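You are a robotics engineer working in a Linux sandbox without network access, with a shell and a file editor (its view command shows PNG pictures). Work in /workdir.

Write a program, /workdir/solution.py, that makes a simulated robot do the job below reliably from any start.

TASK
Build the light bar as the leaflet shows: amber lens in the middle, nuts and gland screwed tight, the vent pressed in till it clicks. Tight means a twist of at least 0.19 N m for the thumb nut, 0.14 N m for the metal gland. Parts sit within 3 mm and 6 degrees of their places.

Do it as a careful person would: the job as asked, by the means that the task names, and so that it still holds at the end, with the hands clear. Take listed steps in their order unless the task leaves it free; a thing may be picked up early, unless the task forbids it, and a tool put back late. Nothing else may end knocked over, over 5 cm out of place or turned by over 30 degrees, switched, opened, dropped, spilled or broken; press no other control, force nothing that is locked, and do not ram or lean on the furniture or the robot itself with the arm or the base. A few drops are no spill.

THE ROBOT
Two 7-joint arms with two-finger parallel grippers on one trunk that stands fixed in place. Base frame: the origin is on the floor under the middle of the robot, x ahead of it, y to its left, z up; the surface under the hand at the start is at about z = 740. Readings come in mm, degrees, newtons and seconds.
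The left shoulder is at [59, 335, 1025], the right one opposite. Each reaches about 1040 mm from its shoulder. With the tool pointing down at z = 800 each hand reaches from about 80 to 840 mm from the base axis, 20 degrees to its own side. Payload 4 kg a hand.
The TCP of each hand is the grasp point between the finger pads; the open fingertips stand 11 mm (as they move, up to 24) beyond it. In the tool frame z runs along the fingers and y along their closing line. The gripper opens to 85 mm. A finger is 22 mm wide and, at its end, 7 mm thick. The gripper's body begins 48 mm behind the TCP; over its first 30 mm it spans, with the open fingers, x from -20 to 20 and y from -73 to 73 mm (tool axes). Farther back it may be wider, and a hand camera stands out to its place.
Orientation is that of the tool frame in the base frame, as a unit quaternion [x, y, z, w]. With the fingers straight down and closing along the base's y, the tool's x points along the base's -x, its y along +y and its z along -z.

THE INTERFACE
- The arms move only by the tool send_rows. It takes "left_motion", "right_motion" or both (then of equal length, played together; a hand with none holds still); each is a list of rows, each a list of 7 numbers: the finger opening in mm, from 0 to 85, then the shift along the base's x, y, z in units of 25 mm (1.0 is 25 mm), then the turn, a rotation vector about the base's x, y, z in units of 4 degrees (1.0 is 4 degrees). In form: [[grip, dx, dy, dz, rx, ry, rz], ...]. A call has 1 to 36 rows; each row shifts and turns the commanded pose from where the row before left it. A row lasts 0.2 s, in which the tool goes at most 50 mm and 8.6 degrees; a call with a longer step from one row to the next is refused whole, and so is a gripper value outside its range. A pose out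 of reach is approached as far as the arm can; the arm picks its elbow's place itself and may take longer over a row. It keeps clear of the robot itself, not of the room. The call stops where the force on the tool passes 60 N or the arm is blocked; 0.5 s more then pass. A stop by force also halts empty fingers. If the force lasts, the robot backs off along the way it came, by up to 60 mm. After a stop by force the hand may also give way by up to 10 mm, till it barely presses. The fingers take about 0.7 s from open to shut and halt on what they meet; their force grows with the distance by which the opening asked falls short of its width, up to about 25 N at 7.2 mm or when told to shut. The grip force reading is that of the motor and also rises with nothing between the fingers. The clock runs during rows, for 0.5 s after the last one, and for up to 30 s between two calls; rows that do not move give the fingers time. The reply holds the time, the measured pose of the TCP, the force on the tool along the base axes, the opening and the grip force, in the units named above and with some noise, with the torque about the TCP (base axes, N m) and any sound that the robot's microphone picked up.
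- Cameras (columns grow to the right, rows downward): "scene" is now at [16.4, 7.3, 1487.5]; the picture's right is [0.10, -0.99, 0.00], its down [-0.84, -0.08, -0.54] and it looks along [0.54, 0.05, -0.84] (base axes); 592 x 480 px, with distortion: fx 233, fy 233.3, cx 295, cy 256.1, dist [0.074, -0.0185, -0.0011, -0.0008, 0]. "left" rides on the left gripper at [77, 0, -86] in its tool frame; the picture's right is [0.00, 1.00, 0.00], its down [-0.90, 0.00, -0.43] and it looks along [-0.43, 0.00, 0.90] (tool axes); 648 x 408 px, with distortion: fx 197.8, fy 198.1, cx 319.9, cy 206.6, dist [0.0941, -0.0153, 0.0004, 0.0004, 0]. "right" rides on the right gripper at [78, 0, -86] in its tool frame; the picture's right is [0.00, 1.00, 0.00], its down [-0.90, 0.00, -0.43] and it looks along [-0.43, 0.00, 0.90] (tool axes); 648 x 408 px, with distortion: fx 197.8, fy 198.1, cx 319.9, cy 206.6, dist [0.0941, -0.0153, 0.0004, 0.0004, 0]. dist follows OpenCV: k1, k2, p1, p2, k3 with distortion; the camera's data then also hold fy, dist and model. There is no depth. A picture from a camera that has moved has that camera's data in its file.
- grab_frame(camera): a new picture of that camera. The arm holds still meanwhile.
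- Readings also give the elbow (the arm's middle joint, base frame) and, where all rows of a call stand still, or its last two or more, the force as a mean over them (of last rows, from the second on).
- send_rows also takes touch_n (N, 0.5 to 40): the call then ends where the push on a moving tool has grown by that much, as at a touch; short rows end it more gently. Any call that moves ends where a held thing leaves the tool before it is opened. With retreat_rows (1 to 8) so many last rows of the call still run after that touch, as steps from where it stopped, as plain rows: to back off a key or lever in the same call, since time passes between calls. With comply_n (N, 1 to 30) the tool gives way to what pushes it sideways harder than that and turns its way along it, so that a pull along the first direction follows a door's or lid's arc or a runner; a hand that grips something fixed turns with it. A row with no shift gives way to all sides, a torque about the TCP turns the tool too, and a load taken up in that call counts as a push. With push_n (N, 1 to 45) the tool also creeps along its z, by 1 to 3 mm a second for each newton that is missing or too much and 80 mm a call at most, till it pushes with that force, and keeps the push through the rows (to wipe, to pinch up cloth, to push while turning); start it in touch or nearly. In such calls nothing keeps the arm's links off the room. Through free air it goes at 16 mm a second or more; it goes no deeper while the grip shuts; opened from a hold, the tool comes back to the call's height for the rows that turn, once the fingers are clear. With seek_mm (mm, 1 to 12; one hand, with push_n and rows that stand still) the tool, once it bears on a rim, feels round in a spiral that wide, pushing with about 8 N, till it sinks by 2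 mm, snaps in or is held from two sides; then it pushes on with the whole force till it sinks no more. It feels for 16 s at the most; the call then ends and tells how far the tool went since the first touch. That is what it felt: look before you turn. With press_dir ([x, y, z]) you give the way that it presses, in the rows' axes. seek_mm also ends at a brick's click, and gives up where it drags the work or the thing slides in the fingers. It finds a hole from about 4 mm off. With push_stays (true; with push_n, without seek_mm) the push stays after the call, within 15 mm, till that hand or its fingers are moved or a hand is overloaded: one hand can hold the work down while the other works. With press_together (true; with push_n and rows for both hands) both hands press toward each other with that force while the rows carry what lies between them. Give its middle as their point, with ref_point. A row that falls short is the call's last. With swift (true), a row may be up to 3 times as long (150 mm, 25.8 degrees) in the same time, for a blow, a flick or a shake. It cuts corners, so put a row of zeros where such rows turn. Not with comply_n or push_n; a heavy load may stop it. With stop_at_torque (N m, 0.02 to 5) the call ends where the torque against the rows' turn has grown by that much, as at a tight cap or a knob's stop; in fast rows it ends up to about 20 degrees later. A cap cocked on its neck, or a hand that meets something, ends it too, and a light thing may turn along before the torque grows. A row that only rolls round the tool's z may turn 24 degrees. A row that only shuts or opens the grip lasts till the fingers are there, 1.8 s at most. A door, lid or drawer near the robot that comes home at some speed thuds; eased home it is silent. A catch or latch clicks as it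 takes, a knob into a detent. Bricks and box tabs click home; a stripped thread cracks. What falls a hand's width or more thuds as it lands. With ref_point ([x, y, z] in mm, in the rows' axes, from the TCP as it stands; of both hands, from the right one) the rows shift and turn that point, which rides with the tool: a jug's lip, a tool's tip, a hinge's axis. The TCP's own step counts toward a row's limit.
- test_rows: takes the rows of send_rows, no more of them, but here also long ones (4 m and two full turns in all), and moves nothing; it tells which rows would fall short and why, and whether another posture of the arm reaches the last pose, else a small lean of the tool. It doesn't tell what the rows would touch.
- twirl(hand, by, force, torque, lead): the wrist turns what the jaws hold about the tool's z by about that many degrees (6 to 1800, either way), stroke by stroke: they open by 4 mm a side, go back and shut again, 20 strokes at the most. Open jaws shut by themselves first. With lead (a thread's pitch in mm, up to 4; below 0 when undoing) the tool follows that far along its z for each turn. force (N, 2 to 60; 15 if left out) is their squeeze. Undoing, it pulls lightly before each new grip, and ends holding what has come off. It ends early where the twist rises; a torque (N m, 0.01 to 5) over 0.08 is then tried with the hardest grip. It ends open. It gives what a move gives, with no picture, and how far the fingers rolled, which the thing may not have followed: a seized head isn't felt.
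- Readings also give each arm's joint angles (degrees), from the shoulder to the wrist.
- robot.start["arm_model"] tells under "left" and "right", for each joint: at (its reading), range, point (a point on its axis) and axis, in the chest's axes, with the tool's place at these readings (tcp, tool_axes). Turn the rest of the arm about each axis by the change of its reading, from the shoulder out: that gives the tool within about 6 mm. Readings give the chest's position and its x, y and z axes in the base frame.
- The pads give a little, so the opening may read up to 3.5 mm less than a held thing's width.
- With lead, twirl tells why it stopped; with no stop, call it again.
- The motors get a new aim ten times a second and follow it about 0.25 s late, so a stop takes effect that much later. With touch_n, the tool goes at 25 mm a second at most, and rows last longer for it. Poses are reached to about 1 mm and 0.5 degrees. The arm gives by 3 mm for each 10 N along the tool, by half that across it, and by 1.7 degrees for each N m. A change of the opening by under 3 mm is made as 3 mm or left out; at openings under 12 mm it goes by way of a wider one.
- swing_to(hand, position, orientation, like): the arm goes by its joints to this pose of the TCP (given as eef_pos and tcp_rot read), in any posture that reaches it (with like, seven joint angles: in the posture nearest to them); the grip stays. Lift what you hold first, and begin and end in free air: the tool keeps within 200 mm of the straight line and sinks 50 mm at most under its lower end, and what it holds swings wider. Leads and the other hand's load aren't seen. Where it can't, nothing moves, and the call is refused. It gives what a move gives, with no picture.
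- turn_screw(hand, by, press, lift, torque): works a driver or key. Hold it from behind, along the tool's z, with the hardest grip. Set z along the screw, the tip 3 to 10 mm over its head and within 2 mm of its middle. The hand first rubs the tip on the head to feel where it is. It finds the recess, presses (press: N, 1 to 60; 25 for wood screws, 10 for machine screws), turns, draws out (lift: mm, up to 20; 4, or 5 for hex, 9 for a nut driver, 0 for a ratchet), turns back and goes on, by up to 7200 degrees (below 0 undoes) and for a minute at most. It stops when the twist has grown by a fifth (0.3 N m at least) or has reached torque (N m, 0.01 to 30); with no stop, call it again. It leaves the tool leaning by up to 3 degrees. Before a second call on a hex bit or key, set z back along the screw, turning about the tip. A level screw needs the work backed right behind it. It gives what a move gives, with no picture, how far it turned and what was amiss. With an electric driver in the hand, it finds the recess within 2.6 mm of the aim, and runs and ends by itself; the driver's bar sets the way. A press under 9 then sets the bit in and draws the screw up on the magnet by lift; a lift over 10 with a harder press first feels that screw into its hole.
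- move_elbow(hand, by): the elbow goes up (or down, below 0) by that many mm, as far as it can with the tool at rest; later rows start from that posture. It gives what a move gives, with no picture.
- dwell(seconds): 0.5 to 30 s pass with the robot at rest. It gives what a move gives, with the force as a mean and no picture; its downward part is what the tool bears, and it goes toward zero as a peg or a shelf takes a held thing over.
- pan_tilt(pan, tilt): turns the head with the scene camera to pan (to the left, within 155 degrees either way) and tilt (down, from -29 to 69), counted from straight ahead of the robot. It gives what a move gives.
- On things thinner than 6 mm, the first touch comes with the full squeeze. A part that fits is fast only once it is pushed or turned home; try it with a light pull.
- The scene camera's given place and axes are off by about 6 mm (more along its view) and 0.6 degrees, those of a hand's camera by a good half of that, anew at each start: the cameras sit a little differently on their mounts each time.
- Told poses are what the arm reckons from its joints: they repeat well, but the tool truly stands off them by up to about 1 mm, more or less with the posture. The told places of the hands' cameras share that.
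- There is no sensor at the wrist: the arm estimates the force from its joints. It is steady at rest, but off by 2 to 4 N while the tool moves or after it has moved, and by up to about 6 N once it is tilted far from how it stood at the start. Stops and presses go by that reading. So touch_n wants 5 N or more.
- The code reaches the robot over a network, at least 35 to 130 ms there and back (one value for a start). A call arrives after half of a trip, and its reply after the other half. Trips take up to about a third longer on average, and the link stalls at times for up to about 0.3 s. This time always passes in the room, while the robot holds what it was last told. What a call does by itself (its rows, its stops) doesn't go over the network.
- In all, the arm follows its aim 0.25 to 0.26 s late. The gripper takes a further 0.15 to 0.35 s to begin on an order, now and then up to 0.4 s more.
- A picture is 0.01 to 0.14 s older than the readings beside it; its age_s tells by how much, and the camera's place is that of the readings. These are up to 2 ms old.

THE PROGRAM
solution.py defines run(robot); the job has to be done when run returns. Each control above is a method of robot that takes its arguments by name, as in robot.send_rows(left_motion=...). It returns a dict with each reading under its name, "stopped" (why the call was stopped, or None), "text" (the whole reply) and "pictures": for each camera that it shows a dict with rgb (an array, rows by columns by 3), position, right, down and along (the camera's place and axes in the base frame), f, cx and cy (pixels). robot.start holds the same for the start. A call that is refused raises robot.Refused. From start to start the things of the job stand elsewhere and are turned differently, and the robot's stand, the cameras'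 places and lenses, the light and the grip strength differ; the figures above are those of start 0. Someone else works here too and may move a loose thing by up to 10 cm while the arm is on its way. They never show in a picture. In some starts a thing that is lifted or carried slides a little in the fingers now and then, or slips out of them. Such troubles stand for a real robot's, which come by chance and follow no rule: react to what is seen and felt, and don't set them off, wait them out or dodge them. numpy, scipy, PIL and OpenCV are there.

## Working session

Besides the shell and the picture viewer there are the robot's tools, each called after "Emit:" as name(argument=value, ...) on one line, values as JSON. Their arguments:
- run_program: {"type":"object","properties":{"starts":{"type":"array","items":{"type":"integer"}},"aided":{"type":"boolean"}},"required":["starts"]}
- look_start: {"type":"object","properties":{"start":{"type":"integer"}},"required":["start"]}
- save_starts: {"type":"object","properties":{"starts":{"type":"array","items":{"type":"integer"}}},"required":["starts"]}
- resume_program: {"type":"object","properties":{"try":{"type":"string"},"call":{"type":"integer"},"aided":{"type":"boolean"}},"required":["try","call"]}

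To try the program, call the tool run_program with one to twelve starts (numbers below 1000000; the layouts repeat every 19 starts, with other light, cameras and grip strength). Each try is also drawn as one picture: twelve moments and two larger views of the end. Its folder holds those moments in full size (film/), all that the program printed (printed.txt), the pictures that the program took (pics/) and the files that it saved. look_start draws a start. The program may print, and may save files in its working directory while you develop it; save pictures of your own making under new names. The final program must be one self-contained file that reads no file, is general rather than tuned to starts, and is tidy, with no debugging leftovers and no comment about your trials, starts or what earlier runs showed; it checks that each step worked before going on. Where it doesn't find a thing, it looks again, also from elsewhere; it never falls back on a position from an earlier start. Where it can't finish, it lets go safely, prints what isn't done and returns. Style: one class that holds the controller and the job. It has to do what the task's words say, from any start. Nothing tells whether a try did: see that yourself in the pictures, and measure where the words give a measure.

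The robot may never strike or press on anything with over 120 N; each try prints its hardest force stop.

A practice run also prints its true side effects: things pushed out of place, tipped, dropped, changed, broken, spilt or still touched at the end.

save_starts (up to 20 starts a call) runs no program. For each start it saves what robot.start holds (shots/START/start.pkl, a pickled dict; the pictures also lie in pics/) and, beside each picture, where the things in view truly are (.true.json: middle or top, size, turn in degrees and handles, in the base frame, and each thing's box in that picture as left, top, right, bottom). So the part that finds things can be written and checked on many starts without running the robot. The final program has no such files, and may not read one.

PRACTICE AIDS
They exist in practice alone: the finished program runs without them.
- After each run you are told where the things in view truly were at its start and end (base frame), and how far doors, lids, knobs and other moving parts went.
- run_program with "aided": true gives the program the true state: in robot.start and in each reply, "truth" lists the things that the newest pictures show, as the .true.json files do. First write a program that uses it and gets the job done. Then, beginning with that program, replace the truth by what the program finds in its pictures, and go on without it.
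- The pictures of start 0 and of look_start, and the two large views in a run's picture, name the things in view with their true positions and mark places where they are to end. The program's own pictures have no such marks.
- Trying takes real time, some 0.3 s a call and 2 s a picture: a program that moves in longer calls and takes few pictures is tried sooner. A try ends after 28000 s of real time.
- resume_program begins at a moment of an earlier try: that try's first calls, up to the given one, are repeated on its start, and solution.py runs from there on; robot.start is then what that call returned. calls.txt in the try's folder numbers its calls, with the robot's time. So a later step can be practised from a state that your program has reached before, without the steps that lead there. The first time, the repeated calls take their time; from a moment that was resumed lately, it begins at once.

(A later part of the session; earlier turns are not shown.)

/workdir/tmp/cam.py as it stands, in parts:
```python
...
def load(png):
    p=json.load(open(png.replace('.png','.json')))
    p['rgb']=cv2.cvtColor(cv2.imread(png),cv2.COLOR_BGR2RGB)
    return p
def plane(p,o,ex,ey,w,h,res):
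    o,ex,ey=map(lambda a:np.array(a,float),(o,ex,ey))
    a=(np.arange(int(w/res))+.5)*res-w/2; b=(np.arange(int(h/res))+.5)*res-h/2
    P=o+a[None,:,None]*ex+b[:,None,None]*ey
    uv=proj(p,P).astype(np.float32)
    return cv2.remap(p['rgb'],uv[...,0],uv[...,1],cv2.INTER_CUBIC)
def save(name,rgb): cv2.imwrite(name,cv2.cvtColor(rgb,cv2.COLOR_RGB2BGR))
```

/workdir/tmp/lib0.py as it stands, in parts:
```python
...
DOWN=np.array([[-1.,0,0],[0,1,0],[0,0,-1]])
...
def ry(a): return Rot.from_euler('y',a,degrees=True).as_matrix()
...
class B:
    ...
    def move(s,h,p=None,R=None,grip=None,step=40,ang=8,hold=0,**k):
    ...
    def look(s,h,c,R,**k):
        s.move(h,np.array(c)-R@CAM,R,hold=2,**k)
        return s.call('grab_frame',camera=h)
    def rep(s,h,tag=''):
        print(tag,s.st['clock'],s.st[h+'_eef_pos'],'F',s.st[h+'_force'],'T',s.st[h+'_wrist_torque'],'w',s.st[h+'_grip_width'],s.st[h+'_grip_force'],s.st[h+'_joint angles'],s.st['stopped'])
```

Emit:
run_program(starts=[0], aided=true)

```text
start 0: the program ran to its end; ended at 29 s after 28 calls; force stops 0; side effects: none; picture: runs/003_start0/film.png
truly, at the start (base frame, mm): finned lamp base middle [542.0, 15.0, 759.0], turned -92.0 degrees; potted driver middle [710.0, 231.0, 751.0], turned 23.0 degrees; led module middle [573.0, 434.0, 744.0], turned -170.0 degrees; reflector cup middle [637.0, 341.0, 752.0], turned -138.0 degrees; flood lens middle [558.0, 344.0, 749.0], turned -5.0 degrees; led module middle [475.0, 490.0, 744.0], turned 105.0 degrees; reflector cup middle [445.0, 236.0, 752.0], turned 176.0 degrees; amber lens middle [398.0, 379.0, 749.0], turned -50.0 degrees; led module middle [360.0, 303.0, 744.0], turned -23.0 degrees; reflector cup middle [636.0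, 168.0, 752.0], turned -6.0 degrees; flood lens middle [642.0, 231.0, 749.0], turned 12.0 degrees; lamp gasket middle [411.0, -29.0, 754.0], turned -84.0 degrees; lamp hood middle [686.0, -15.0, 761.0], turned -90.0 degrees; thumb nut middle [618.0, -224.0, 749.0], turned -94.0 degrees; thumb nut middle [717.0, -226.0, 749.0], turned -122.0 degrees; thumb nut middle [317.0, -128.0, 749.0], turned 158.0 degrees
truly, at the end (base frame, mm): finned lamp base middle [542.0, 15.0, 759.0], turned -92.0 degrees; potted driver middle [710.0, 231.0, 751.0], turned 23.0 degrees; led module middle [573.0, 434.0, 744.0], turned -170.0 degrees; reflector cup middle [637.0, 341.0, 752.0], turned -138.0 degrees; flood lens middle [558.0, 344.0, 749.0], turned -5.0 degrees; led module middle [475.0, 490.0, 744.0], turned 105.0 degrees; reflector cup middle [445.0, 236.0, 752.0], turned 176.0 degrees; amber lens middle [398.0, 379.0, 749.0], turned -50.0 degrees; led module middle [360.0, 303.0, 744.0], turned -23.0 degrees; reflector cup middle [636.0, 168.0, 752.0], turned -6.0 degrees; flood lens middle [642.0, 231.0, 749.0], turned 12.0 degrees; lamp gasket middle [411.0, -29.0, 754.0], turned -84.0 degrees; lamp hood middle [686.0, -15.0, 761.0], turned -90.0 degrees; thumb nut middle [618.0, -224.0, 749.0], turned -94.0 degrees; thumb nut middle [717.0, -226.0, 749.0], turned -122.0 degrees; thumb nut middle [317.0, -128.0, 749.0], turned 158.0 degrees
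clock: 2.6
left_eef_pos: [450.7, 449.4, 1050.1]
left_tcp_rot: [0.0, 1.0, 0.0, 0.0]
left_force: [-0.3, 1.6, -1.2]
left_wrist_torque: [-0.3, 0.01, 0.05]
left_grip_width: 85.1
left_grip_force: 0.1
left_joint angles: [-58.7, 24.9, -62.2, 88.0, 22.2, 80.5, 175.1]
left_elbow: [141.9, 482.1, 1409.0]
right_eef_pos: [521.2, -152.5, 996.3]
right_tcp_rot: [0.0, 1.0, 0.0, -0.001]
right_force: [0.1, 0.7, -0.1]
right_wrist_torque: [-0.16, 0.04, 0.03]
right_grip_width: 85.1
right_grip_force: 0.0
right_joint angles: [-0.3, 32.0, -35.9, 78.6, 18.6, 75.4, 143.8]
right_elbow: [279.9, -338.0, 1383.9]
left joints allow a turn about the tool's z of: [40.0, -360.0]
chest position: [0.1, -0.1, 1024.8]
chest axes: [[1.0, 0.0, 0.0], [0.0, 1.0, 0.0], [0.0, 0.0, 1.0]]
head pan, tilt: [5.7, 57.4] dict_keys([]) 1.4305343627929688
taken
 8.7 [819.5, -119.8, 993.9] F [0.0, -1.2, -0.9] T [0.32, -0.29, -0.03] w 85.1 0.0 [8.4, 47.8, -27.0, 61.2, 50.3, 43.9, 131.3] None
 10.2 [818.5, -19.7, 993.5] F [0.2, -1.5, 0.0] T [0.22, -0.29, 0.11] w 85.1 0.1 [20.3, 54.2, -25.2, 47.0, 50.5, 53.2, 129.3] None
 11.9 [819.6, 79.9, 993.7] F [-0.5, -3.1, 0.9] T [0.53, -0.03, 0.08] w 85.1 0.1 [32.6, 66.3, -24.2, 19.4, 49.3, 65.8, 135.0] None
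 13.0 [818.5, 103.1, 992.6] F [0.8, -1.8, 0.6] T [0.2, 0.11, 0.02] w 85.1 0.1 [37.5, 73.8, -24.2, 1.1, 48.3, 72.9, 141.7] None
 15.9 [784.5, -121.0, 913.9] F [1.1, -2.1, 0.5] T [0.16, 0.2, 0.15] w 85.1 0.1 [12.6, 46.9, -16.6, 76.7, 56.9, 29.6, 115.9] None
 17.5 [783.9, -19.2, 913.3] F [0.6, -1.6, -0.3] T [0.37, -0.06, -0.12] w 85.1 0.0 [22.7, 52.7, -17.3, 64.0, 55.0, 40.0, 114.9] None
 19.1 [784.3, 80.1, 914.0] F [1.0, -2.0, -0.1] T [0.37, 0.02, 0.11] w 85.1 0.0 [32.1, 61.5, -18.2, 44.5, 52.4, 51.6, 117.8] None
 20.8 [783.5, 172.7, 913.4] F [0.0, -3.4, 0.2] T [0.43, -0.08, 0.14] w 85.1 0.0 [43.3, 79.6, -19.3, 2.3, 47.5, 69.2, 132.6] None
 24.1 [753.9, -120.6, 848.6] F [0.7, -1.0, 1.3] T [0.08, 0.07, -0.1] w 85.1 0.1 [23.4, 48.0, 1.1, 86.3, 60.2, 15.8, 102.6] None
 25.8 [754.5, -20.4, 849.2] F [0.8, -1.9, -1.5] T [0.19, -0.07, 0.04] w 85.1 0.0 [29.9, 53.1, -3.9, 74.6, 55.9, 27.6, 103.6] None
 27.4 [754.3, 80.5, 847.8] F [-0.4, -2.0, 0.1] T [0.28, -0.1, 0.08] w 85.1 0.0 [36.3, 60.8, -7.9, 57.4, 51.8, 39.9, 107.3] None
 29.0 [754.2, 179.7, 849.0] F [-1.4, -1.9, 0.1] T [0.25, -0.1, 0.18] w 85.1 0.0 [43.5, 73.8, -11.4, 27.5, 47.1, 56.2, 116.5] None
24.10215187072754
```

```bash
cd /workdir; ls runs/003_start0 runs/003_start0/pics; cat runs/003_start0/calls.txt | head -8; cd tmp; python3 -c "
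from cam import *
import glob
fs=sorted(glob.glob('../runs/003_start0/pics/*right.png'))
print(fs)
ims=[cv2.imread(f)[::-1,::-1] for f in fs]
cv2.imwrite('a.png',np.vstack([np.hstack([ims[i] for i in r]) for r in ([1,3,4],[7,8,11])]))
"
```

```text
runs/003_start0:
calls.txt
film
film.png
pics
printed.txt
solution.py

runs/003_start0/pics:
000_left.json
000_left.png
000_right.json
000_right.png
000_scene.json
000_scene.png
005_right.json
005_right.png
007_right.json
007_right.png
009_right.json
009_right.png
012_right.json
012_right.png
014_right.json
014_right.png
016_right.json
016_right.png
019_right.json
019_right.png
021_right.json
021_right.png
023_right.json
023_right.png
026_right.json
026_right.png
028_right.json
028_right.png
030_right.json
030_right.png
032_right.json
032_right.png
1 2.6 s send_rows
2 4.3 s send_rows
3 6.5 s send_rows
4 6.5 s grab_frame
5 8.7 s send_rows
6 8.7 s grab_frame
7 10.2 s send_rows
8 10.3 s grab_frame
['../runs/003_start0/pics/000_right.png', '../runs/003_start0/pics/005_right.png', '../runs/003_start0/pics/007_right.png', '../runs/003_start0/pics/009_right.png', '../runs/003_start0/pics/012_right.png', '../runs/003_start0/pics/014_right.png', '../runs/003_start0/pics/016_right.png', '../runs/003_start0/pics/019_right.png', '../runs/003_start0/pics/021_right.png', '../runs/003_start0/pics/023_right.png', '../runs/003_start0/pics/026_right.png', '../runs/003_start0/pics/028_right.png', '../runs/003_start0/pics/030_right.png', '../runs/003_start0/pics/032_right.png']
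```

View /workdir/tmp/a.png

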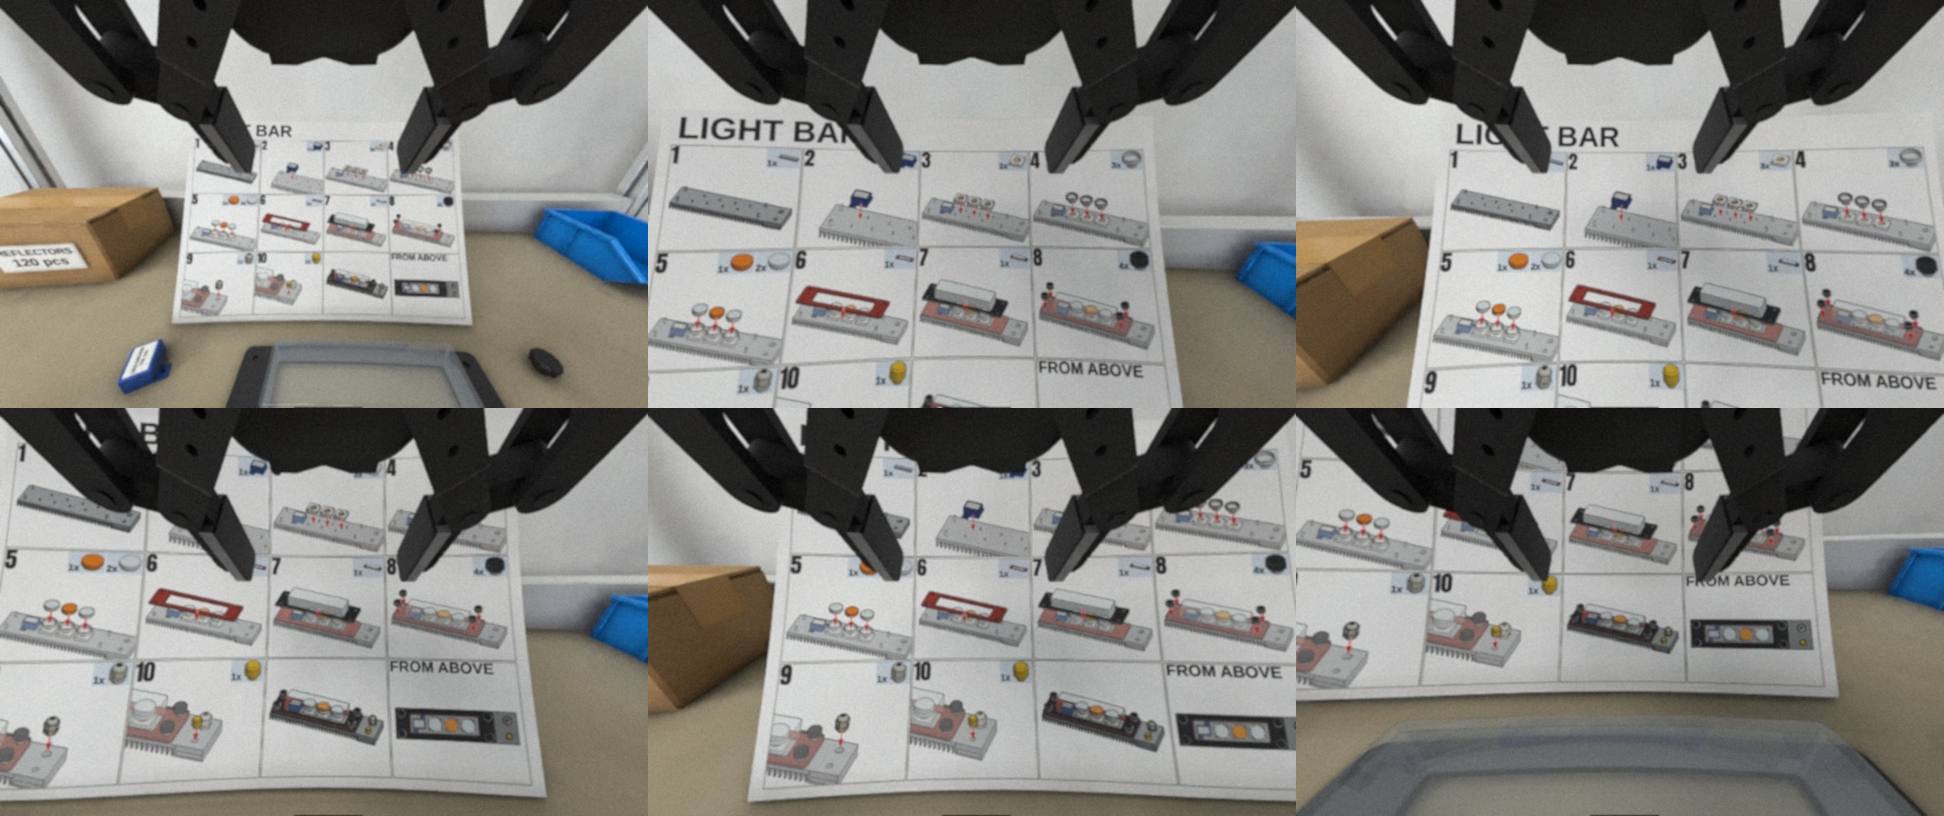

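```bash
cd /workdir; cp tmp/lib0.py solution.py; cat >> solution.py <<'E'
def run(robot):
    b=B(robot)
    b.move('left',[450,450,1050])
    R=ry(-30)@DOWN
    b.move('right',[560,-150,1050],R)
    b.move('right',[700,-100,950],R)
    for c in ([715,-130,890],[715,-30,890],[715,70,890],[715,160,890],[735,60,990],[735,-30,990]):
        b.look('right',c,R); b.rep('right')
    b.move('right',[600,-100,1000],R)
    V=ry(25.4)@DOWN   # camera straight down
    b.move('right',[500,-100,950],V)
    for c in ([542,-120,905],[542,-20,905],[542,60,905],[542,140,905],[411,-130,890],[411,-29,890],[411,70,890],[686,-110,915],[686,-15,915],[686,80,915],[440,-230,880],[540,-260,890],[350,-200,880]):
        b.look('right',c,V); b.rep('right')
    b.move('right',[450,-350,1000],DOWN)
    b.move('left',[450,350,1000],V)
    for c in ([700,231,890],[637,200,890],[600,345,890],[520,460,880],[445,236,890],[380,340,880]):
        b.look('left',c,V); b.rep('left')
E
```

```text
(no output)
```

Emit:
run_program(starts=[0])

```text
start 0: the program ran to its end; ended at 57 s after 57 calls; force stops 0; side effects: lb cup1 is still touched; picture: runs/004_start0/film.png
truly, at the start (base frame, mm): finned lamp base middle [542.0, 15.0, 759.0], turned -92.0 degrees; potted driver middle [710.0, 231.0, 751.0], turned 23.0 degrees; led module middle [573.0, 434.0, 744.0], turned -170.0 degrees; reflector cup middle [637.0, 341.0, 752.0], turned -138.0 degrees; flood lens middle [558.0, 344.0, 749.0], turned -5.0 degrees; led module middle [475.0, 490.0, 744.0], turned 105.0 degrees; reflector cup middle [445.0, 236.0, 752.0], turned 176.0 degrees; amber lens middle [398.0, 379.0, 749.0], turned -50.0 degrees; led module middle [360.0, 303.0, 744.0], turned -23.0 degrees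; reflector cup middle [636.0, 168.0, 752.0], turned -6.0 degrees; flood lens middle [642.0, 231.0, 749.0], turned 12.0 degrees; lamp gasket middle [411.0, -29.0, 754.0], turned -84.0 degrees; lamp hood middle [686.0, -15.0, 761.0], turned -90.0 degrees; thumb nut middle [618.0, -224.0, 749.0], turned -94.0 degrees; thumb nut middle [717.0, -226.0, 749.0], turned -122.0 degrees; thumb nut middle [317.0, -128.0, 749.0], turned 158.0 degrees
truly, at the end (base frame, mm): finned lamp base middle [523.0, -24.0, 759.0], turned -96.0 degrees; potted driver middle [710.0, 231.0, 751.0], turned 23.0 degrees; reflector cup middle [637.0, 341.0, 752.0], turned -138.0 degrees; flood lens middle [558.0, 344.0, 749.0], turned -5.0 degrees; led module middle [475.0, 490.0, 744.0], turned 105.0 degrees; reflector cup middle [417.0, 306.0, 754.0], turned 167.0 degrees; amber lens middle [398.0, 379.0, 749.0], turned -50.0 degrees; led module middle [360.0, 303.0, 744.0], turned -23.0 degrees; reflector cup middle [636.0, 168.0, 752.0], turned -6.0 degrees; flood lens middle [642.0, 231.0, 749.0], turned 12.0 degrees; lamp gasket middle [419.0, -21.0, 754.0], turned -97.0 degrees; lamp hood middle [686.0, -15.0, 761.0], turned -90.0 degrees; thumb nut middle [618.0, -224.0, 749.0], turned -94.0 degrees; thumb nut middle [717.0, -226.0, 749.0], turned -122.0 degrees; thumb nut middle [317.0, -128.0, 749.0], turned 158.0 degrees; thumb nut middle [375.0, -266.0, 749.0], turned 116.0 degrees
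48.5] None
 21.9 [574.5, -119.6, 794.3] F [0.1, -0.1, -3.4] T [-0.02, -0.05, -0.08] w 85.1 0.1 [9.6, 70.3, -28.3, 42.7, 16.0, 94.4, 151.9] None
 23.5 [574.3, -20.3, 794.7] F [-0.1, 0.8, -2.9] T [-0.05, -0.16, 0.02] w 85.1 0.0 [20.5, 77.2, -28.5, 24.6, 14.4, 102.2, 147.5] None
 24.8 [574.7, 15.0, 794.4] F [-0.6, -0.5, -0.5] T [0.0, -0.41, -0.1] w 85.1 0.0 [27.4, 85.3, -27.2, 3.3, 14.0, 113.6, 148.2] None
 25.6 [574.4, 17.2, 794.5] F [0.5, -1.6, -1.6] T [0.1, -0.16, -0.13] w 85.1 0.0 [27.8, 85.8, -27.2, 2.1, 13.9, 114.2, 148.2] None
 28.4 [443.4, -129.5, 779.1] F [0.4, -1.2, -0.2] T [0.15, -0.08, 0.07] w 85.1 0.1 [6.6, 55.8, -26.5, 82.5, 11.1, 68.8, 147.0] None
 30.1 [444.0, -29.0, 779.6] F [-1.3, -0.1, -1.8] T [0.0, -0.24, 0.25] w 85.1 0.0 [17.2, 60.4, -27.6, 70.9, 9.8, 73.8, 139.6] None
 31.7 [443.7, 70.0, 779.3] F [0.1, 0.0, -2.0] T [0.04, -0.21, -0.03] w 85.1 0.1 [27.3, 67.1, -28.0, 54.1, 8.6, 81.3, 133.7] None
 33.9 [596.3, -30.2, 792.6] F [0.5, 1.4, -0.2] T [-0.16, -0.23, 0.0] w 85.1 0.0 [23.5, 85.2, -24.3, 3.8, 12.8, 114.1, 152.3] None
 34.6 [596.3, -30.2, 792.8] F [0.4, 1.0, -0.3] T [-0.09, -0.23, -0.04] w 85.1 0.2 [23.4, 85.2, -24.3, 3.9, 12.8, 114.1, 152.2] None
 35.5 [596.3, -30.2, 792.8] F [0.3, 1.1, -0.2] T [-0.11, -0.26, -0.04] w 85.1 0.0 [23.4, 85.2, -24.3, 3.9, 12.8, 114.1, 152.2] None
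 38.4 [475.2, -227.6, 776.5] F [2.9, 4.7, 10.6] T [0.5, -0.29, -0.22] w 85.6 0.2 [-4.5, 55.7, -25.9, 82.8, 14.2, 69.6, 156.9] None
 40.0 [569.8, -262.9, 772.7] F [-1.4, -0.5, -1.2] T [-0.01, -0.35, 0.09] w 85.1 0.0 [-2.5, 66.6, -23.3, 55.3, 17.2, 87.6, 163.0] None
 42.0 [382.9, -199.6, 769.3] F [-0.3, -0.2, -0.5] T [0.08, -0.26, 0.08] w 85.1 0.1 [-1.1, 50.5, -26.8, 100.2, 13.5, 58.2, 149.2] None
 48.6 [650.5, 265.8, 842.9] F [1.2, 2.3, -1.0] T [-0.27, 0.31, 0.23] w 85.1 0.1 [2.7, 79.2, -33.3, 10.3, 28.5, 117.1, 170.5] None
 49.4 [652.1, 258.9, 836.1] F [0.6, 1.3, -1.2] T [-0.2, 0.28, 0.15] w 85.1 0.1 [3.9, 80.7, -33.0, 7.5, 28.6, 118.0, 170.8] None
 51.1 [632.2, 344.8, 779.1] F [1.3, 1.2, -0.7] T [-0.26, 0.23, 0.21] w 85.1 0.0 [-7.7, 75.9, -28.9, 31.7, 25.6, 101.4, 172.9] None
 52.9 [552.6, 459.9, 769.6] F [1.7, 1.4, -1.7] T [-0.16, 0.43, 0.12] w 85.1 0.0 [-23.5, 66.1, -28.7, 59.2, 27.9, 86.5, 176.0] None
 55.1 [477.8, 235.4, 778.5] F [0.6, 1.7, -1.2] T [-0.25, 0.36, 0.05] w 85.1 0.1 [-8.0, 58.2, -33.5, 81.1, 21.6, 73.4, 151.0] None
 56.9 [412.7, 339.7, 772.2] F [1.3, -1.7, 6.3] T [-0.51, 0.2, 0.08] w 85.1 0.2 [-21.9, 52.6, -33.2, 98.0, 25.5, 64.2, 157.2] None
```

```bash
cd /workdir/tmp; python3 -c "
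from cam import *
import glob
fs=sorted(glob.glob('../runs/004_start0/pics/*right.png'))[1:]
print(len(fs))
ims=[cv2.imread(f)[::-1,::-1] for f in fs]
z=lambda im:cv2.resize(im[110:,100:550],None,fx=2,fy=2,interpolation=cv2.INTER_CUBIC)
cv2.imwrite('a.png',np.vstack([np.hstack([z(ims[i]) for i in r]) for r in ([3,1],[4,5])]))
cv2.imwrite('b.png',np.vstack([np.hstack([ims[i] for i in r]) for r in ([6,7,8],[10,11,13],[16,17,18])]))
fs=sorted(glob.glob('../runs/004_start0/pics/*left.png'))[1:]
ims=[cv2.imread(f)[::-1,::-1] for f in fs]
cv2.imwrite('c.png',np.vstack([np.hstack([ims[i] for i in r]) for r in ([0,1,2],[3,4,5])]))
"
```

```text
19
```

View /workdir/tmp/a.png

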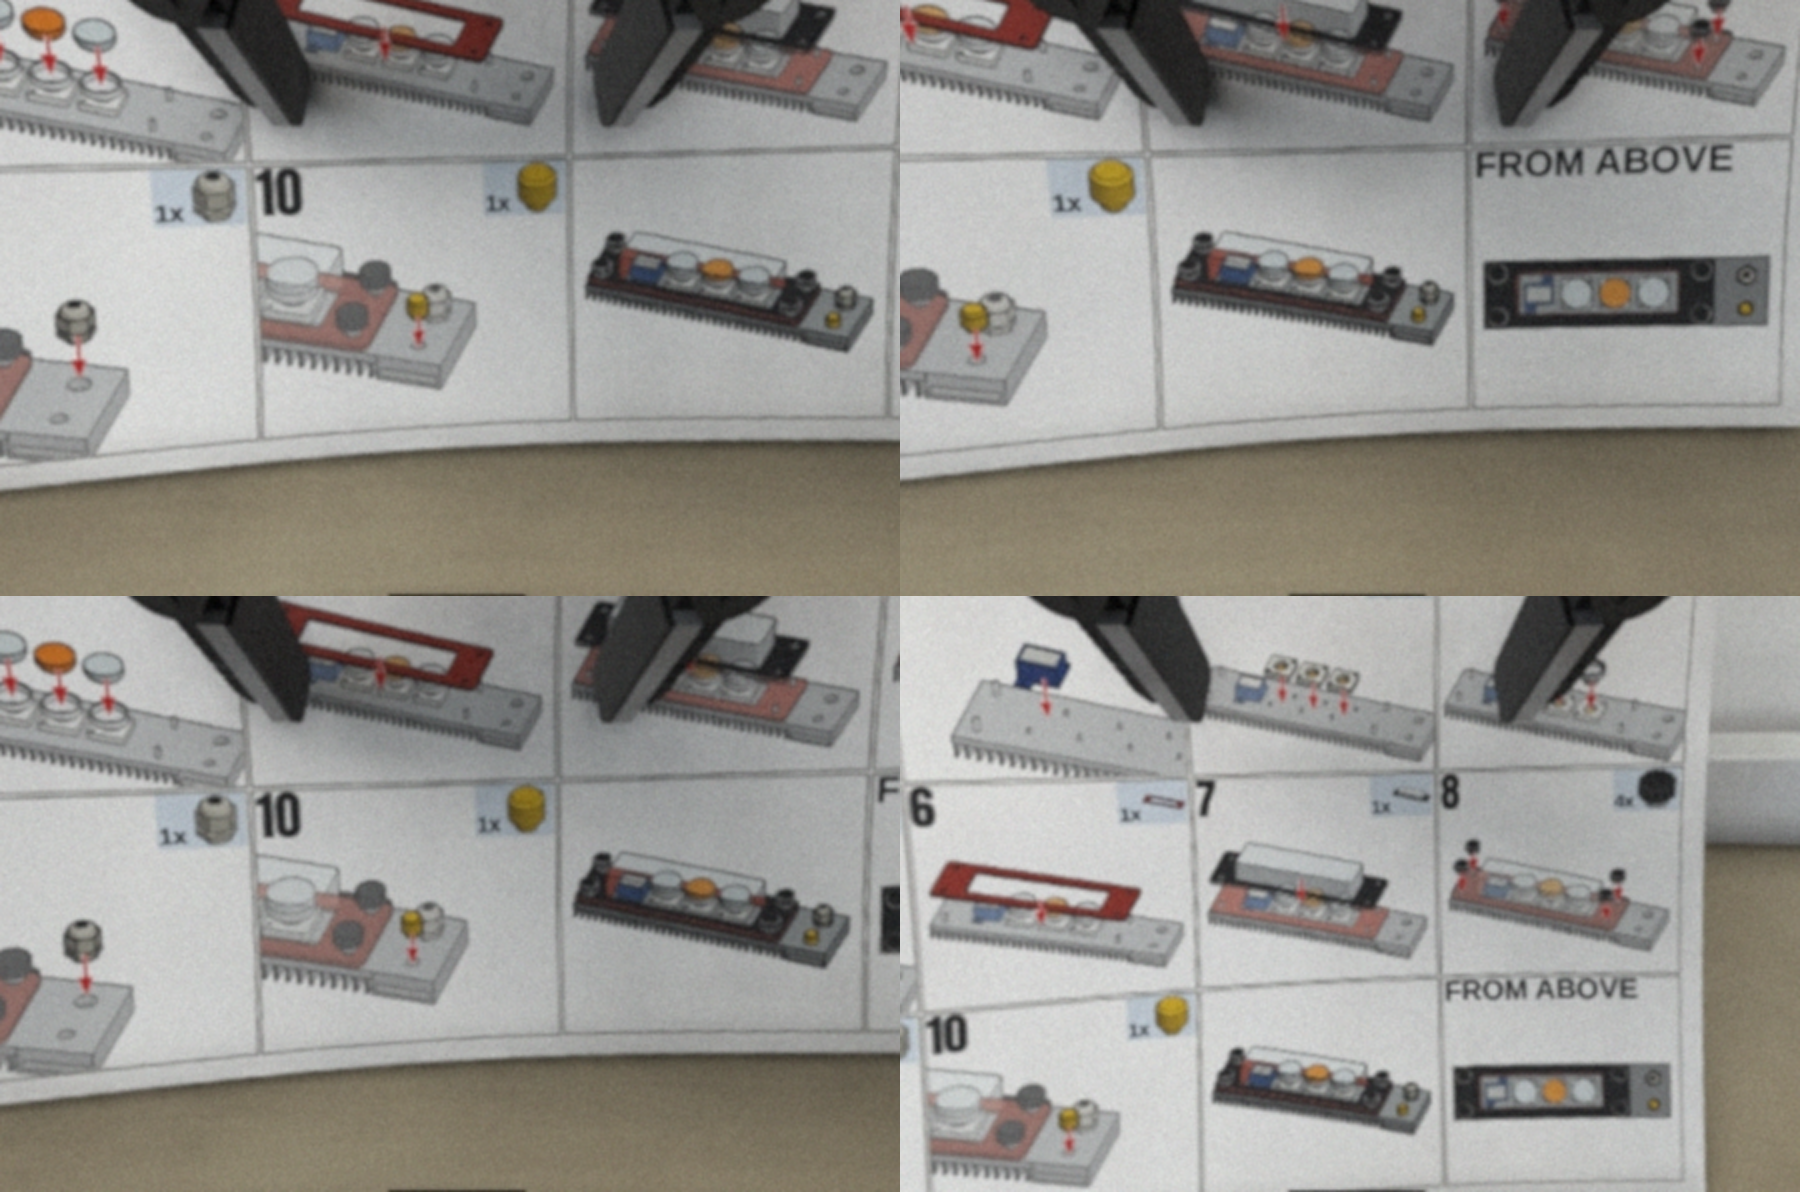

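View /workdir/tmp/b.png

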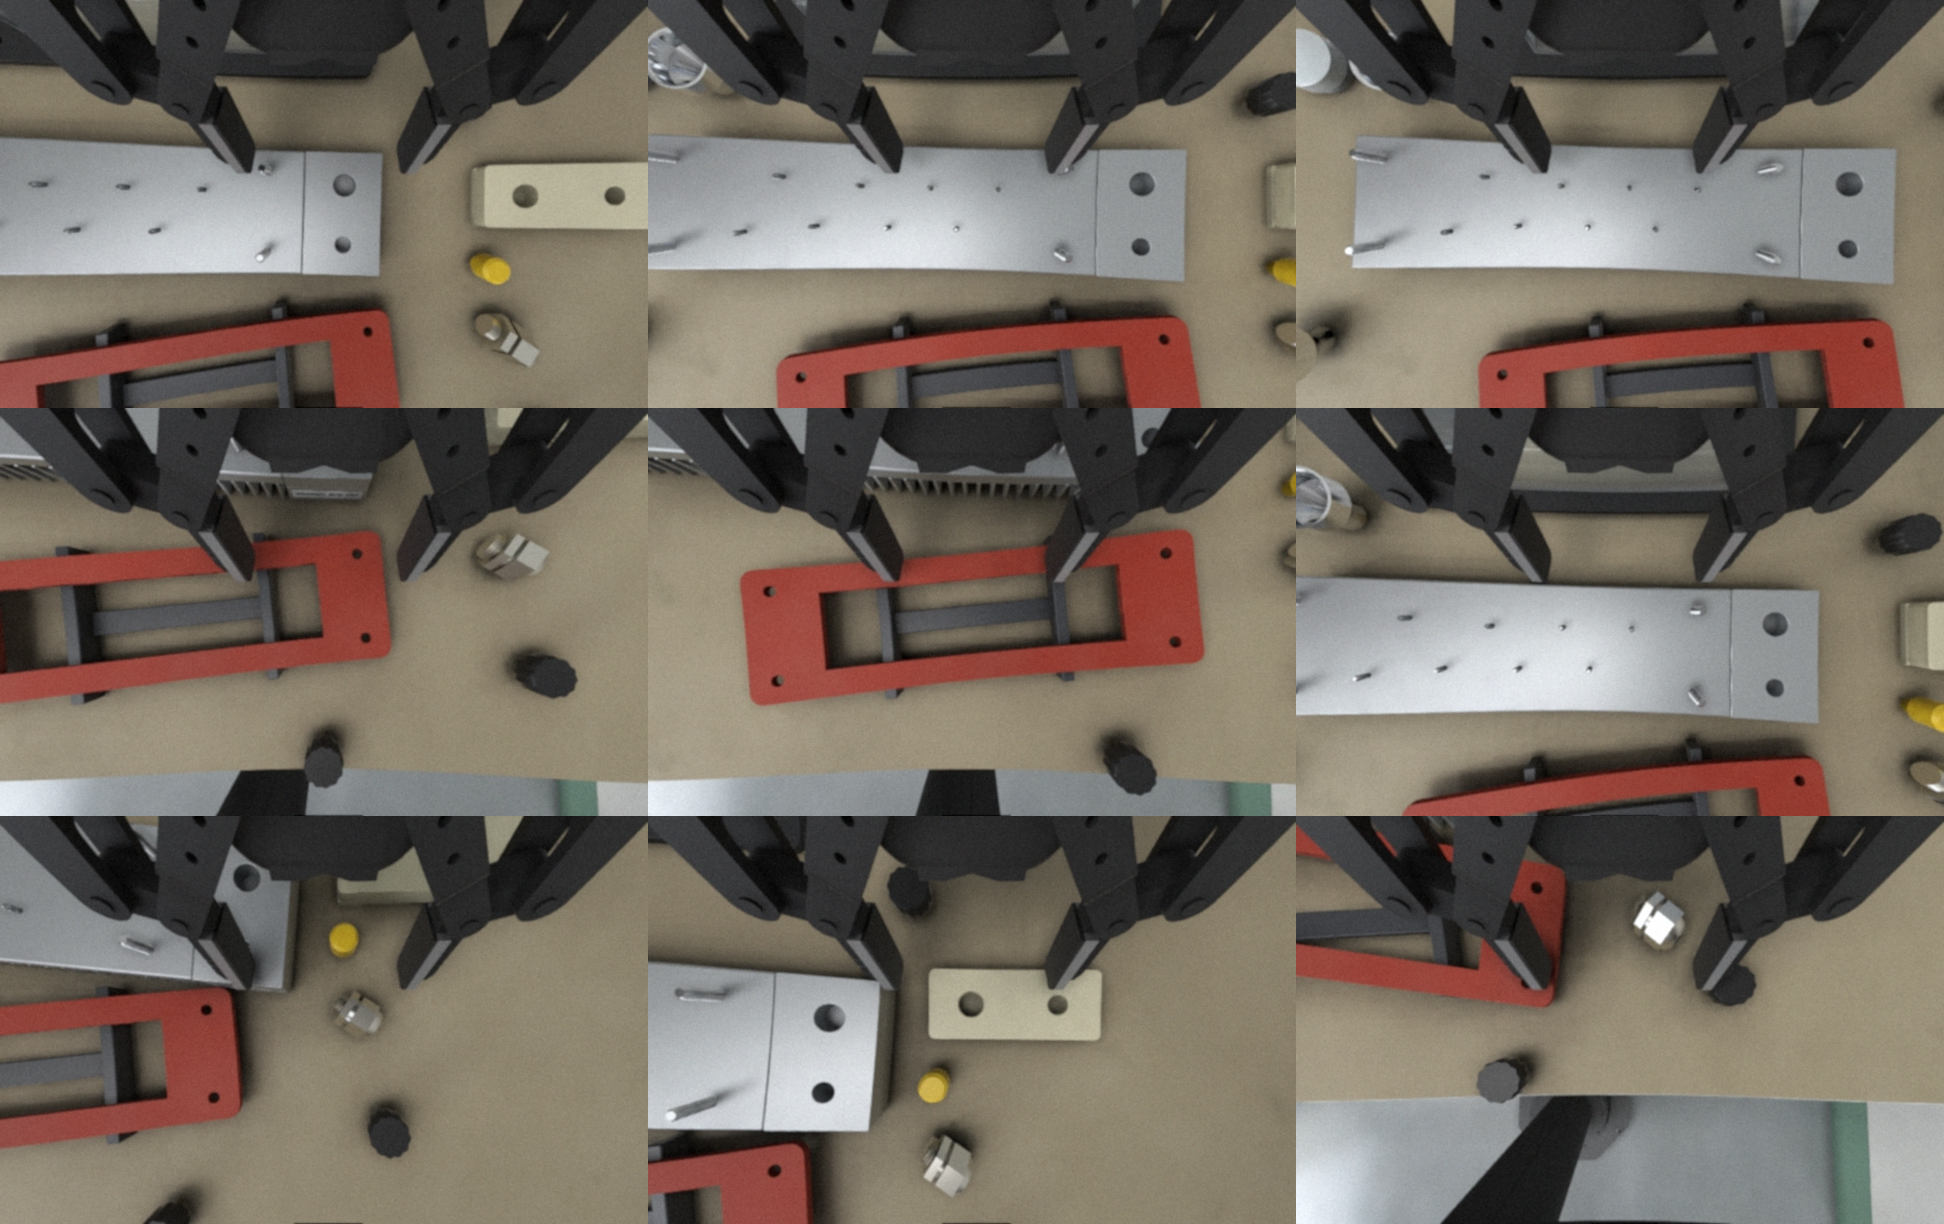

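View /workdir/tmp/c.png

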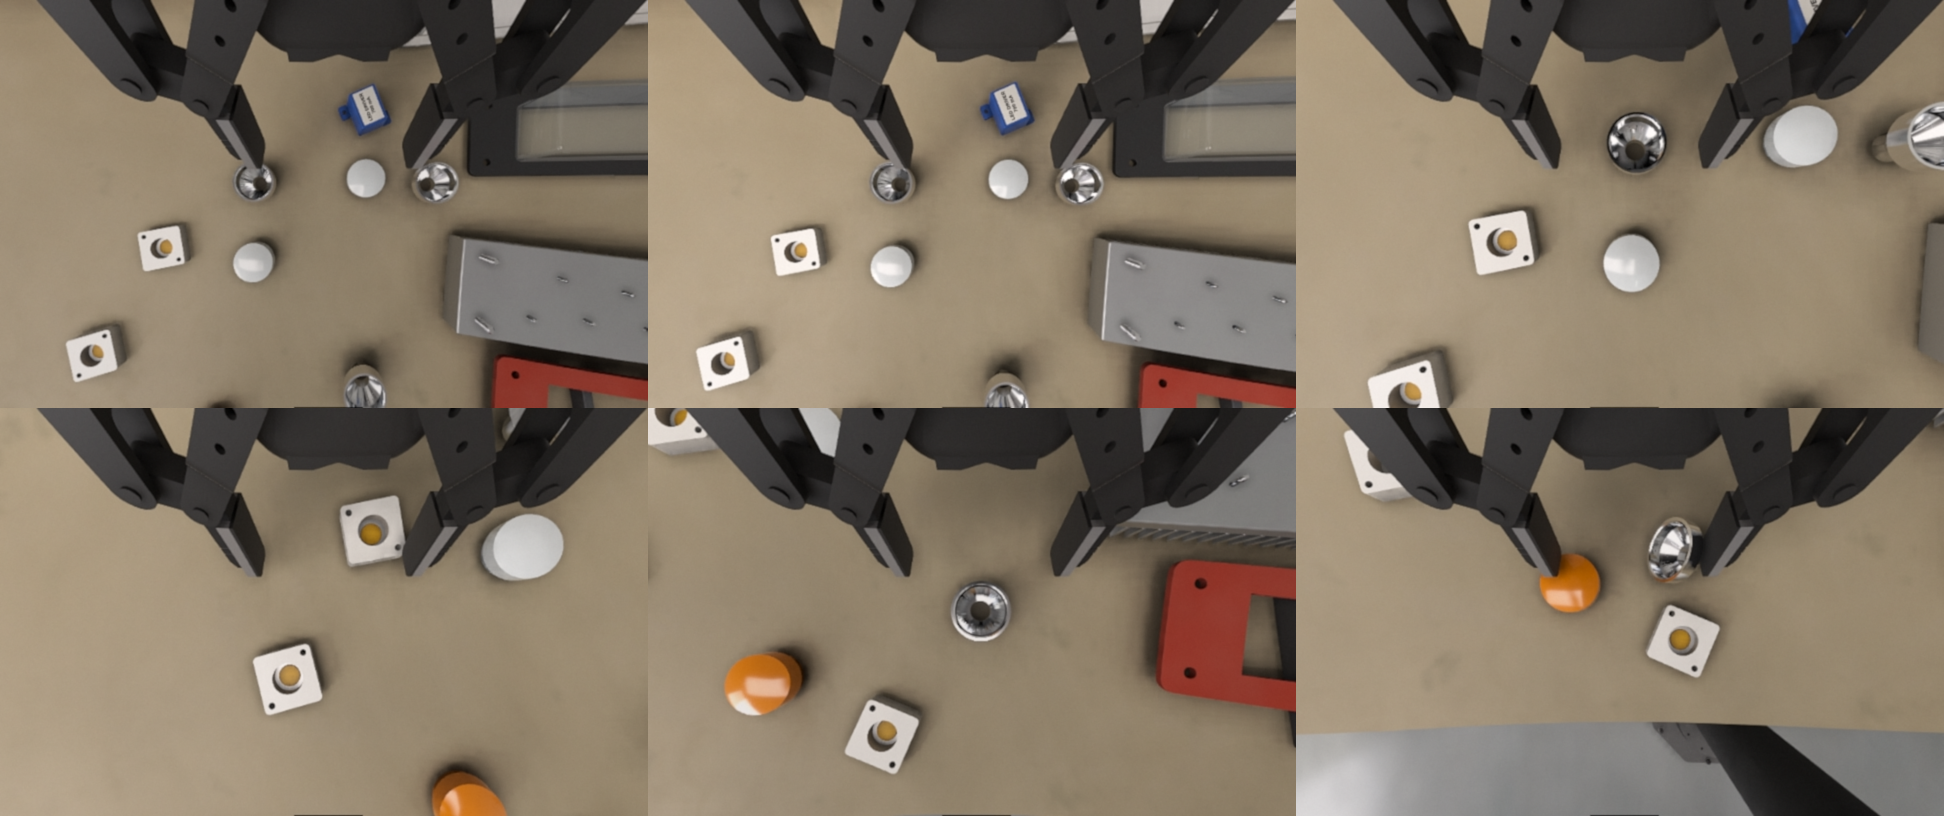

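```bash
cd /workdir; cat > tmp/lib0.py <<'E'
import numpy as np, cv2, time, pickle
from scipy.spatial.transform import Rotation as Rot
CAM=np.array([77.,0,-86])
SH={'left':np.array([59.,335,1025]),'right':np.array([59.,-335,1025])}
def rz(a): return Rot.from_euler('z',a,degrees=True).as_matrix()
def ry(a): return Rot.from_euler('y',a,degrees=True).as_matrix()
def rx(a): return Rot.from_euler('x',a,degrees=True).as_matrix()
def wrap(a,m=360): return (a+m/2)%m-m/2
def tool(yaw,lean=0): return rz(yaw)@np.diag([1.,-1,-1])@ry(lean)
def yaw_of(R): return np.degrees(np.arctan2(R[0,1],-R[1,1]))
class B:
    def __init__(s,robot):
        s.r=robot; s.st=dict(robot.start); s.grip={h:min(85,s.st[h+'_grip_width']) for h in('left','right')}; s.log=[]
    def call(s,name,**k):
        o=getattr(s.r,name)(**k); s.st.update(o); s.last=o; return o
    def pos(s,h): return np.array(s.st[h+'_eef_pos'],float)
    def rot(s,h): return Rot.from_quat(s.st[h+'_tcp_rot']).as_matrix()
    def az(s,h,p): return np.degrees(np.arctan2(p[1]-SH[h][1],p[0]-SH[h][0]))
    def move(s,h,p=None,R=None,grip=None,step=40,ang=8,hold=0,**k):
        if grip is not None: s.grip[h]=grip
        p0,R0=s.pos(h),s.rot(h)
        p=p0 if p is None else np.array(p,float); R=R0 if R is None else R
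        dy=wrap(yaw_of(R)-yaw_of(R0))
        j=s.st[h+'_joint angles'][6]*(-1 if h=='left' else 1)+dy-(s.az(h,p)-s.az(h,p0))
        if abs(j)>185: dy-=360*np.sign(j)
        w=Rot.from_matrix(rz(-dy)@R@R0.T).as_rotvec()
        d=p-p0
        n=int(max(1,np.ceil(np.linalg.norm(d)/step),np.ceil((np.degrees(np.linalg.norm(w))+abs(dy))/ang)))
        Rs=[rz(dy*i/n)@Rot.from_rotvec(w*i/n).as_matrix() for i in range(n+1)]
        rows=[[float(s.grip[h]),*map(float,d/n/25),*map(float,np.degrees(Rot.from_matrix(Rs[i+1]@Rs[i].T).as_rotvec())/4)] for i in range(n)]+[[float(s.grip[h]),0,0,0,0,0,0]]*hold
        for i in range(0,len(rows),36):
            o=s.call('send_rows',**{h+'_motion':rows[i:i+36]},**k)
            if o['stopped']: print('STOP',o['stopped']); break
        return o
    def snap(s,h,tag=''):
        o=s.call('grab_frame',camera=h)
        s.log.append(dict(tag=tag,cam=h,pic=o['pictures'][h],st={k:v for k,v in s.st.items() if k not in('pictures','arm_model')}))
        return o
    def look(s,h,c,R,tag='',**k):
        p=np.array(c)-R@CAM
        s.move(h,p,R,hold=2,**k)
        e=np.linalg.norm(s.pos(h)-p)
        if e>3: print('short',h,c,e,s.st[h+'_joint angles'])
        return s.snap(h,tag)
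    def rep(s,h,tag=''):
        print(tag,s.st['clock'],s.st[h+'_eef_pos'],'F',s.st[h+'_force'],'T',s.st[h+'_wrist_torque'],'w',s.st[h+'_grip_width'],s.st[h+'_grip_force'],s.st[h+'_joint angles'],s.st['stopped'])
    def dump(s): pickle.dump(s.log,open('log.pkl','wb'))
E
cp tmp/lib0.py solution.py; cat >> solution.py <<'E'
def run(robot):
    b=B(robot)
    b.move('left',[400,560,1000],tool(0))
    G=np.array([411,-29,756.]); 
    def ring(h,c,tag,yaws,z,offs=(0,),lean=0):
        for yaw in yaws:
            for off in offs:
                R=tool(yaw,lean)
                b.look(h,np.array([c[0],c[1],z])+rz(yaw)@[off,0,0],R,tag)
    b.move('right',[450,-100,950],tool(135))
    ring('right',G,'gasket',(135,90,45,0,-45,-90),900,(40,))
    ring('right',G,'gasket',(-90,0,90),1020,(60,))
    ring('right',G,'gasket',(90,0,-90),940,(20,),lean=-20)
    ring('right',G,'gasket',(-90,0,90),920,(100,),lean=15)
    for y in (100,20,-60,-130): ring('right',(542,y),'base',(90,),890)
    for y in (-130,-60,20): ring('right',(542,y),'base',(0,),890,(0,90))
    for y in (20,-60,-130): ring('right',(542,y),'base',(-90,),890)
    ring('right',(686,-100),'hood',(0,),905,(0,-60)); ring('right',(686,-15),'hood',(0,),905,(0,))
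    ring('right',(445,-225),'gland',(0,90,-90),870,(0,90))
    ring('right',(540,-270),'block',(0,),870,(0,90))
    b.move('right',[400,-560,1000],tool(0))
    b.move('left',[450,100,950],tool(45))
    ring('left',G,'gasket',(90,45,0,-45,-90,-135),900,(40,))
    ring('left',G,'gasket',(-90,0,90),1020,(60,))
    ring('left',G,'gasket',(90,0,-90),940,(20,),lean=-20)
    ring('left',G,'gasket',(-90,0,90),920,(100,),lean=15)
    for y in (20,100,170): ring('left',(542,y),'base',(90,),890)
    for y in (170,100,20): ring('left',(542,y),'base',(0,),890,(0,90))
    for y in (20,100,170): ring('left',(542,y),'base',(-90,),890)
    ring('left',(686,70),'hood',(0,),905,(0,-60))
    ring('left',(710,231),'driver',(-90,0,90),890,(0,60))
    ring('left',(560,390),'optics',(90,0,-90),875,(0,90))
    b.dump()
E
```

```text
(no output)
```

Emit:
run_program(starts=[0], aided=true)

```text
start 0: the program ran to its end; ended at 200 s after 164 calls; force stops 0; side effects: none; picture: runs/005_start0/film.png
truly, at the start (base frame, mm): finned lamp base middle [542.0, 15.0, 759.0], turned -92.0 degrees; potted driver middle [710.0, 231.0, 751.0], turned 23.0 degrees; led module middle [573.0, 434.0, 744.0], turned -170.0 degrees; reflector cup middle [637.0, 341.0, 752.0], turned -138.0 degrees; flood lens middle [558.0, 344.0, 749.0], turned -5.0 degrees; led module middle [475.0, 490.0, 744.0], turned 105.0 degrees; reflector cup middle [445.0, 236.0, 752.0], turned 176.0 degrees; amber lens middle [398.0, 379.0, 749.0], turned -50.0 degrees; led module middle [360.0, 303.0, 744.0], turned -23.0 degrees; reflector cup middle [636.0, 168.0, 752.0], turned -6.0 degrees; flood lens middle [642.0, 231.0, 749.0], turned 12.0 degrees; lamp gasket middle [411.0, -29.0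, 754.0], turned -84.0 degrees; lamp hood middle [686.0, -15.0, 761.0], turned -90.0 degrees; thumb nut middle [618.0, -224.0, 749.0], turned -94.0 degrees; thumb nut middle [717.0, -226.0, 749.0], turned -122.0 degrees; thumb nut middle [317.0, -128.0, 749.0], turned 158.0 degrees
truly, at the end (base frame, mm): finned lamp base middle [542.0, 15.0, 759.0], turned -92.0 degrees; potted driver middle [710.0, 231.0, 751.0], turned 23.0 degrees; led module middle [573.0, 434.0, 744.0], turned -170.0 degrees; reflector cup middle [637.0, 341.0, 752.0], turned -138.0 degrees; flood lens middle [558.0, 344.0, 749.0], turned -5.0 degrees; led module middle [475.0, 490.0, 744.0], turned 105.0 degrees; reflector cup middle [445.0, 236.0, 752.0], turned 176.0 degrees; amber lens middle [398.0, 379.0, 749.0], turned -50.0 degrees; led module middle [360.0, 303.0, 744.0], turned -23.0 degrees; reflector cup middle [636.0, 168.0, 752.0], turned -6.0 degrees; flood lens middle [642.0, 231.0, 749.0], turned 12.0 degrees; lamp gasket middle [411.0, -29.0, 754.0], turned -84.0 degrees; lamp hood middle [657.0, -8.0, 761.0], turned -90.0 degrees; thumb nut middle [618.0, -224.0, 749.0], turned -94.0 degrees; thumb nut middle [717.0, -226.0, 749.0], turned -122.0 degrees; thumb nut middle [317.0, -128.0, 749.0], turned 158.0 degrees
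```

```bash
cd /workdir/tmp; ls ../runs/005_start0; python3 -c "
from cam import *
L=pickle.load(open('../runs/005_start0/log.pkl','rb'))
seen={}
last=None
for i,e in enumerate(L):
    h=e['cam']; st=e['st']
    hood=[t['centre'] for t in st['truth'] if t['name']=='lamp hood']
    if hood and hood!=last: print(i,e['tag'],h,st['clock'],st[h+'_eef_pos'],hood); last=hood
    for t in st['truth']:
        if t['name'] not in seen: seen[t['name']]=t; 
for k,v in seen.items(): print(v)
print([(i,e['cam'][0],e['tag']) for i,e in enumerate(L) if i==0 or L[i-1]['tag']!=e['tag']])
def top(i,c,z,w,h,res): return plane(L[i]['pic'],[c[0],c[1],z],[0,-1,0],[-1,0,0],w,h,res)
save('a.png',np.vstack([np.hstack([top(i,(411,-29),756,320,130,.5) for i in r]) for r in ([0,1,2],[3,4,5],[6,7,10])]))
"
```

```text
calls.txt
film
film.png
log.pkl
pics
printed.txt
solution.py
0 gasket right 8.7 [437.4, -54.9, 814.1] [[686.0, -15.0, 761.0]]
28 hood right 73.2 [609.4, -99.7, 817.9] [[657.0, -8.0, 761.0]]
{'name': 'finned lamp base', 'centre': [542.0, 15.0, 759.0], 'size': [346.0, 86.0, 38.0], 'yaw': -92.0, 'tilt': 0, 'foot_top_z': [740.0, 778.0]}
{'name': 'potted driver', 'centre': [710.0, 231.0, 751.0], 'size': [36.0, 47.0, 22.0], 'yaw': 23.0, 'tilt': 0, 'foot_top_z': [740.0, 762.0]}
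{'name': 'led module', 'centre': [573.0, 434.0, 744.0], 'size': [38.0, 38.0, 9.0], 'yaw': -170.0, 'tilt': 0, 'foot_top_z': [740.0, 749.0]}
{'name': 'reflector cup', 'centre': [637.0, 341.0, 752.0], 'size': [38.0, 38.0, 25.0], 'yaw': -138.0, 'tilt': 0, 'foot_top_z': [740.0, 765.0]}
{'name': 'flood lens', 'centre': [558.0, 344.0, 749.0], 'size': [38.0, 38.0, 18.0], 'yaw': -5.0, 'tilt': 0, 'foot_top_z': [740.0, 757.0]}
{'name': 'amber lens', 'centre': [398.0, 379.0, 749.0], 'size': [38.0, 38.0, 18.0], 'yaw': -50.0, 'tilt': 0, 'foot_top_z': [740.0, 757.0]}
{'name': 'lamp gasket', 'centre': [411.0, -29.0, 754.0], 'size': [282.0, 84.0, 4.0], 'yaw': -84.0, 'tilt': 0, 'foot_top_z': [752.0, 756.0]}
{'name': 'lamp hood', 'centre': [686.0, -15.0, 761.0], 'size': [282.0, 84.0, 42.0], 'yaw': -90.0, 'tilt': 0, 'foot_top_z': [740.0, 782.0]}
{'name': 'thumb nut', 'centre': [618.0, -224.0, 749.0], 'size': [25.0, 25.0, 19.0], 'yaw': -94.0, 'tilt': 0, 'foot_top_z': [740.0, 759.0]}
[(0, 'r', 'gasket'), (15, 'r', 'base'), (28, 'r', 'hood'), (31, 'r', 'gland'), (37, 'r', 'block'), (39, 'l', 'gasket'), (54, 'l', 'base'), (66, 'l', 'hood'), (68, 'l', 'driver'), (74, 'l', 'optics')]
```

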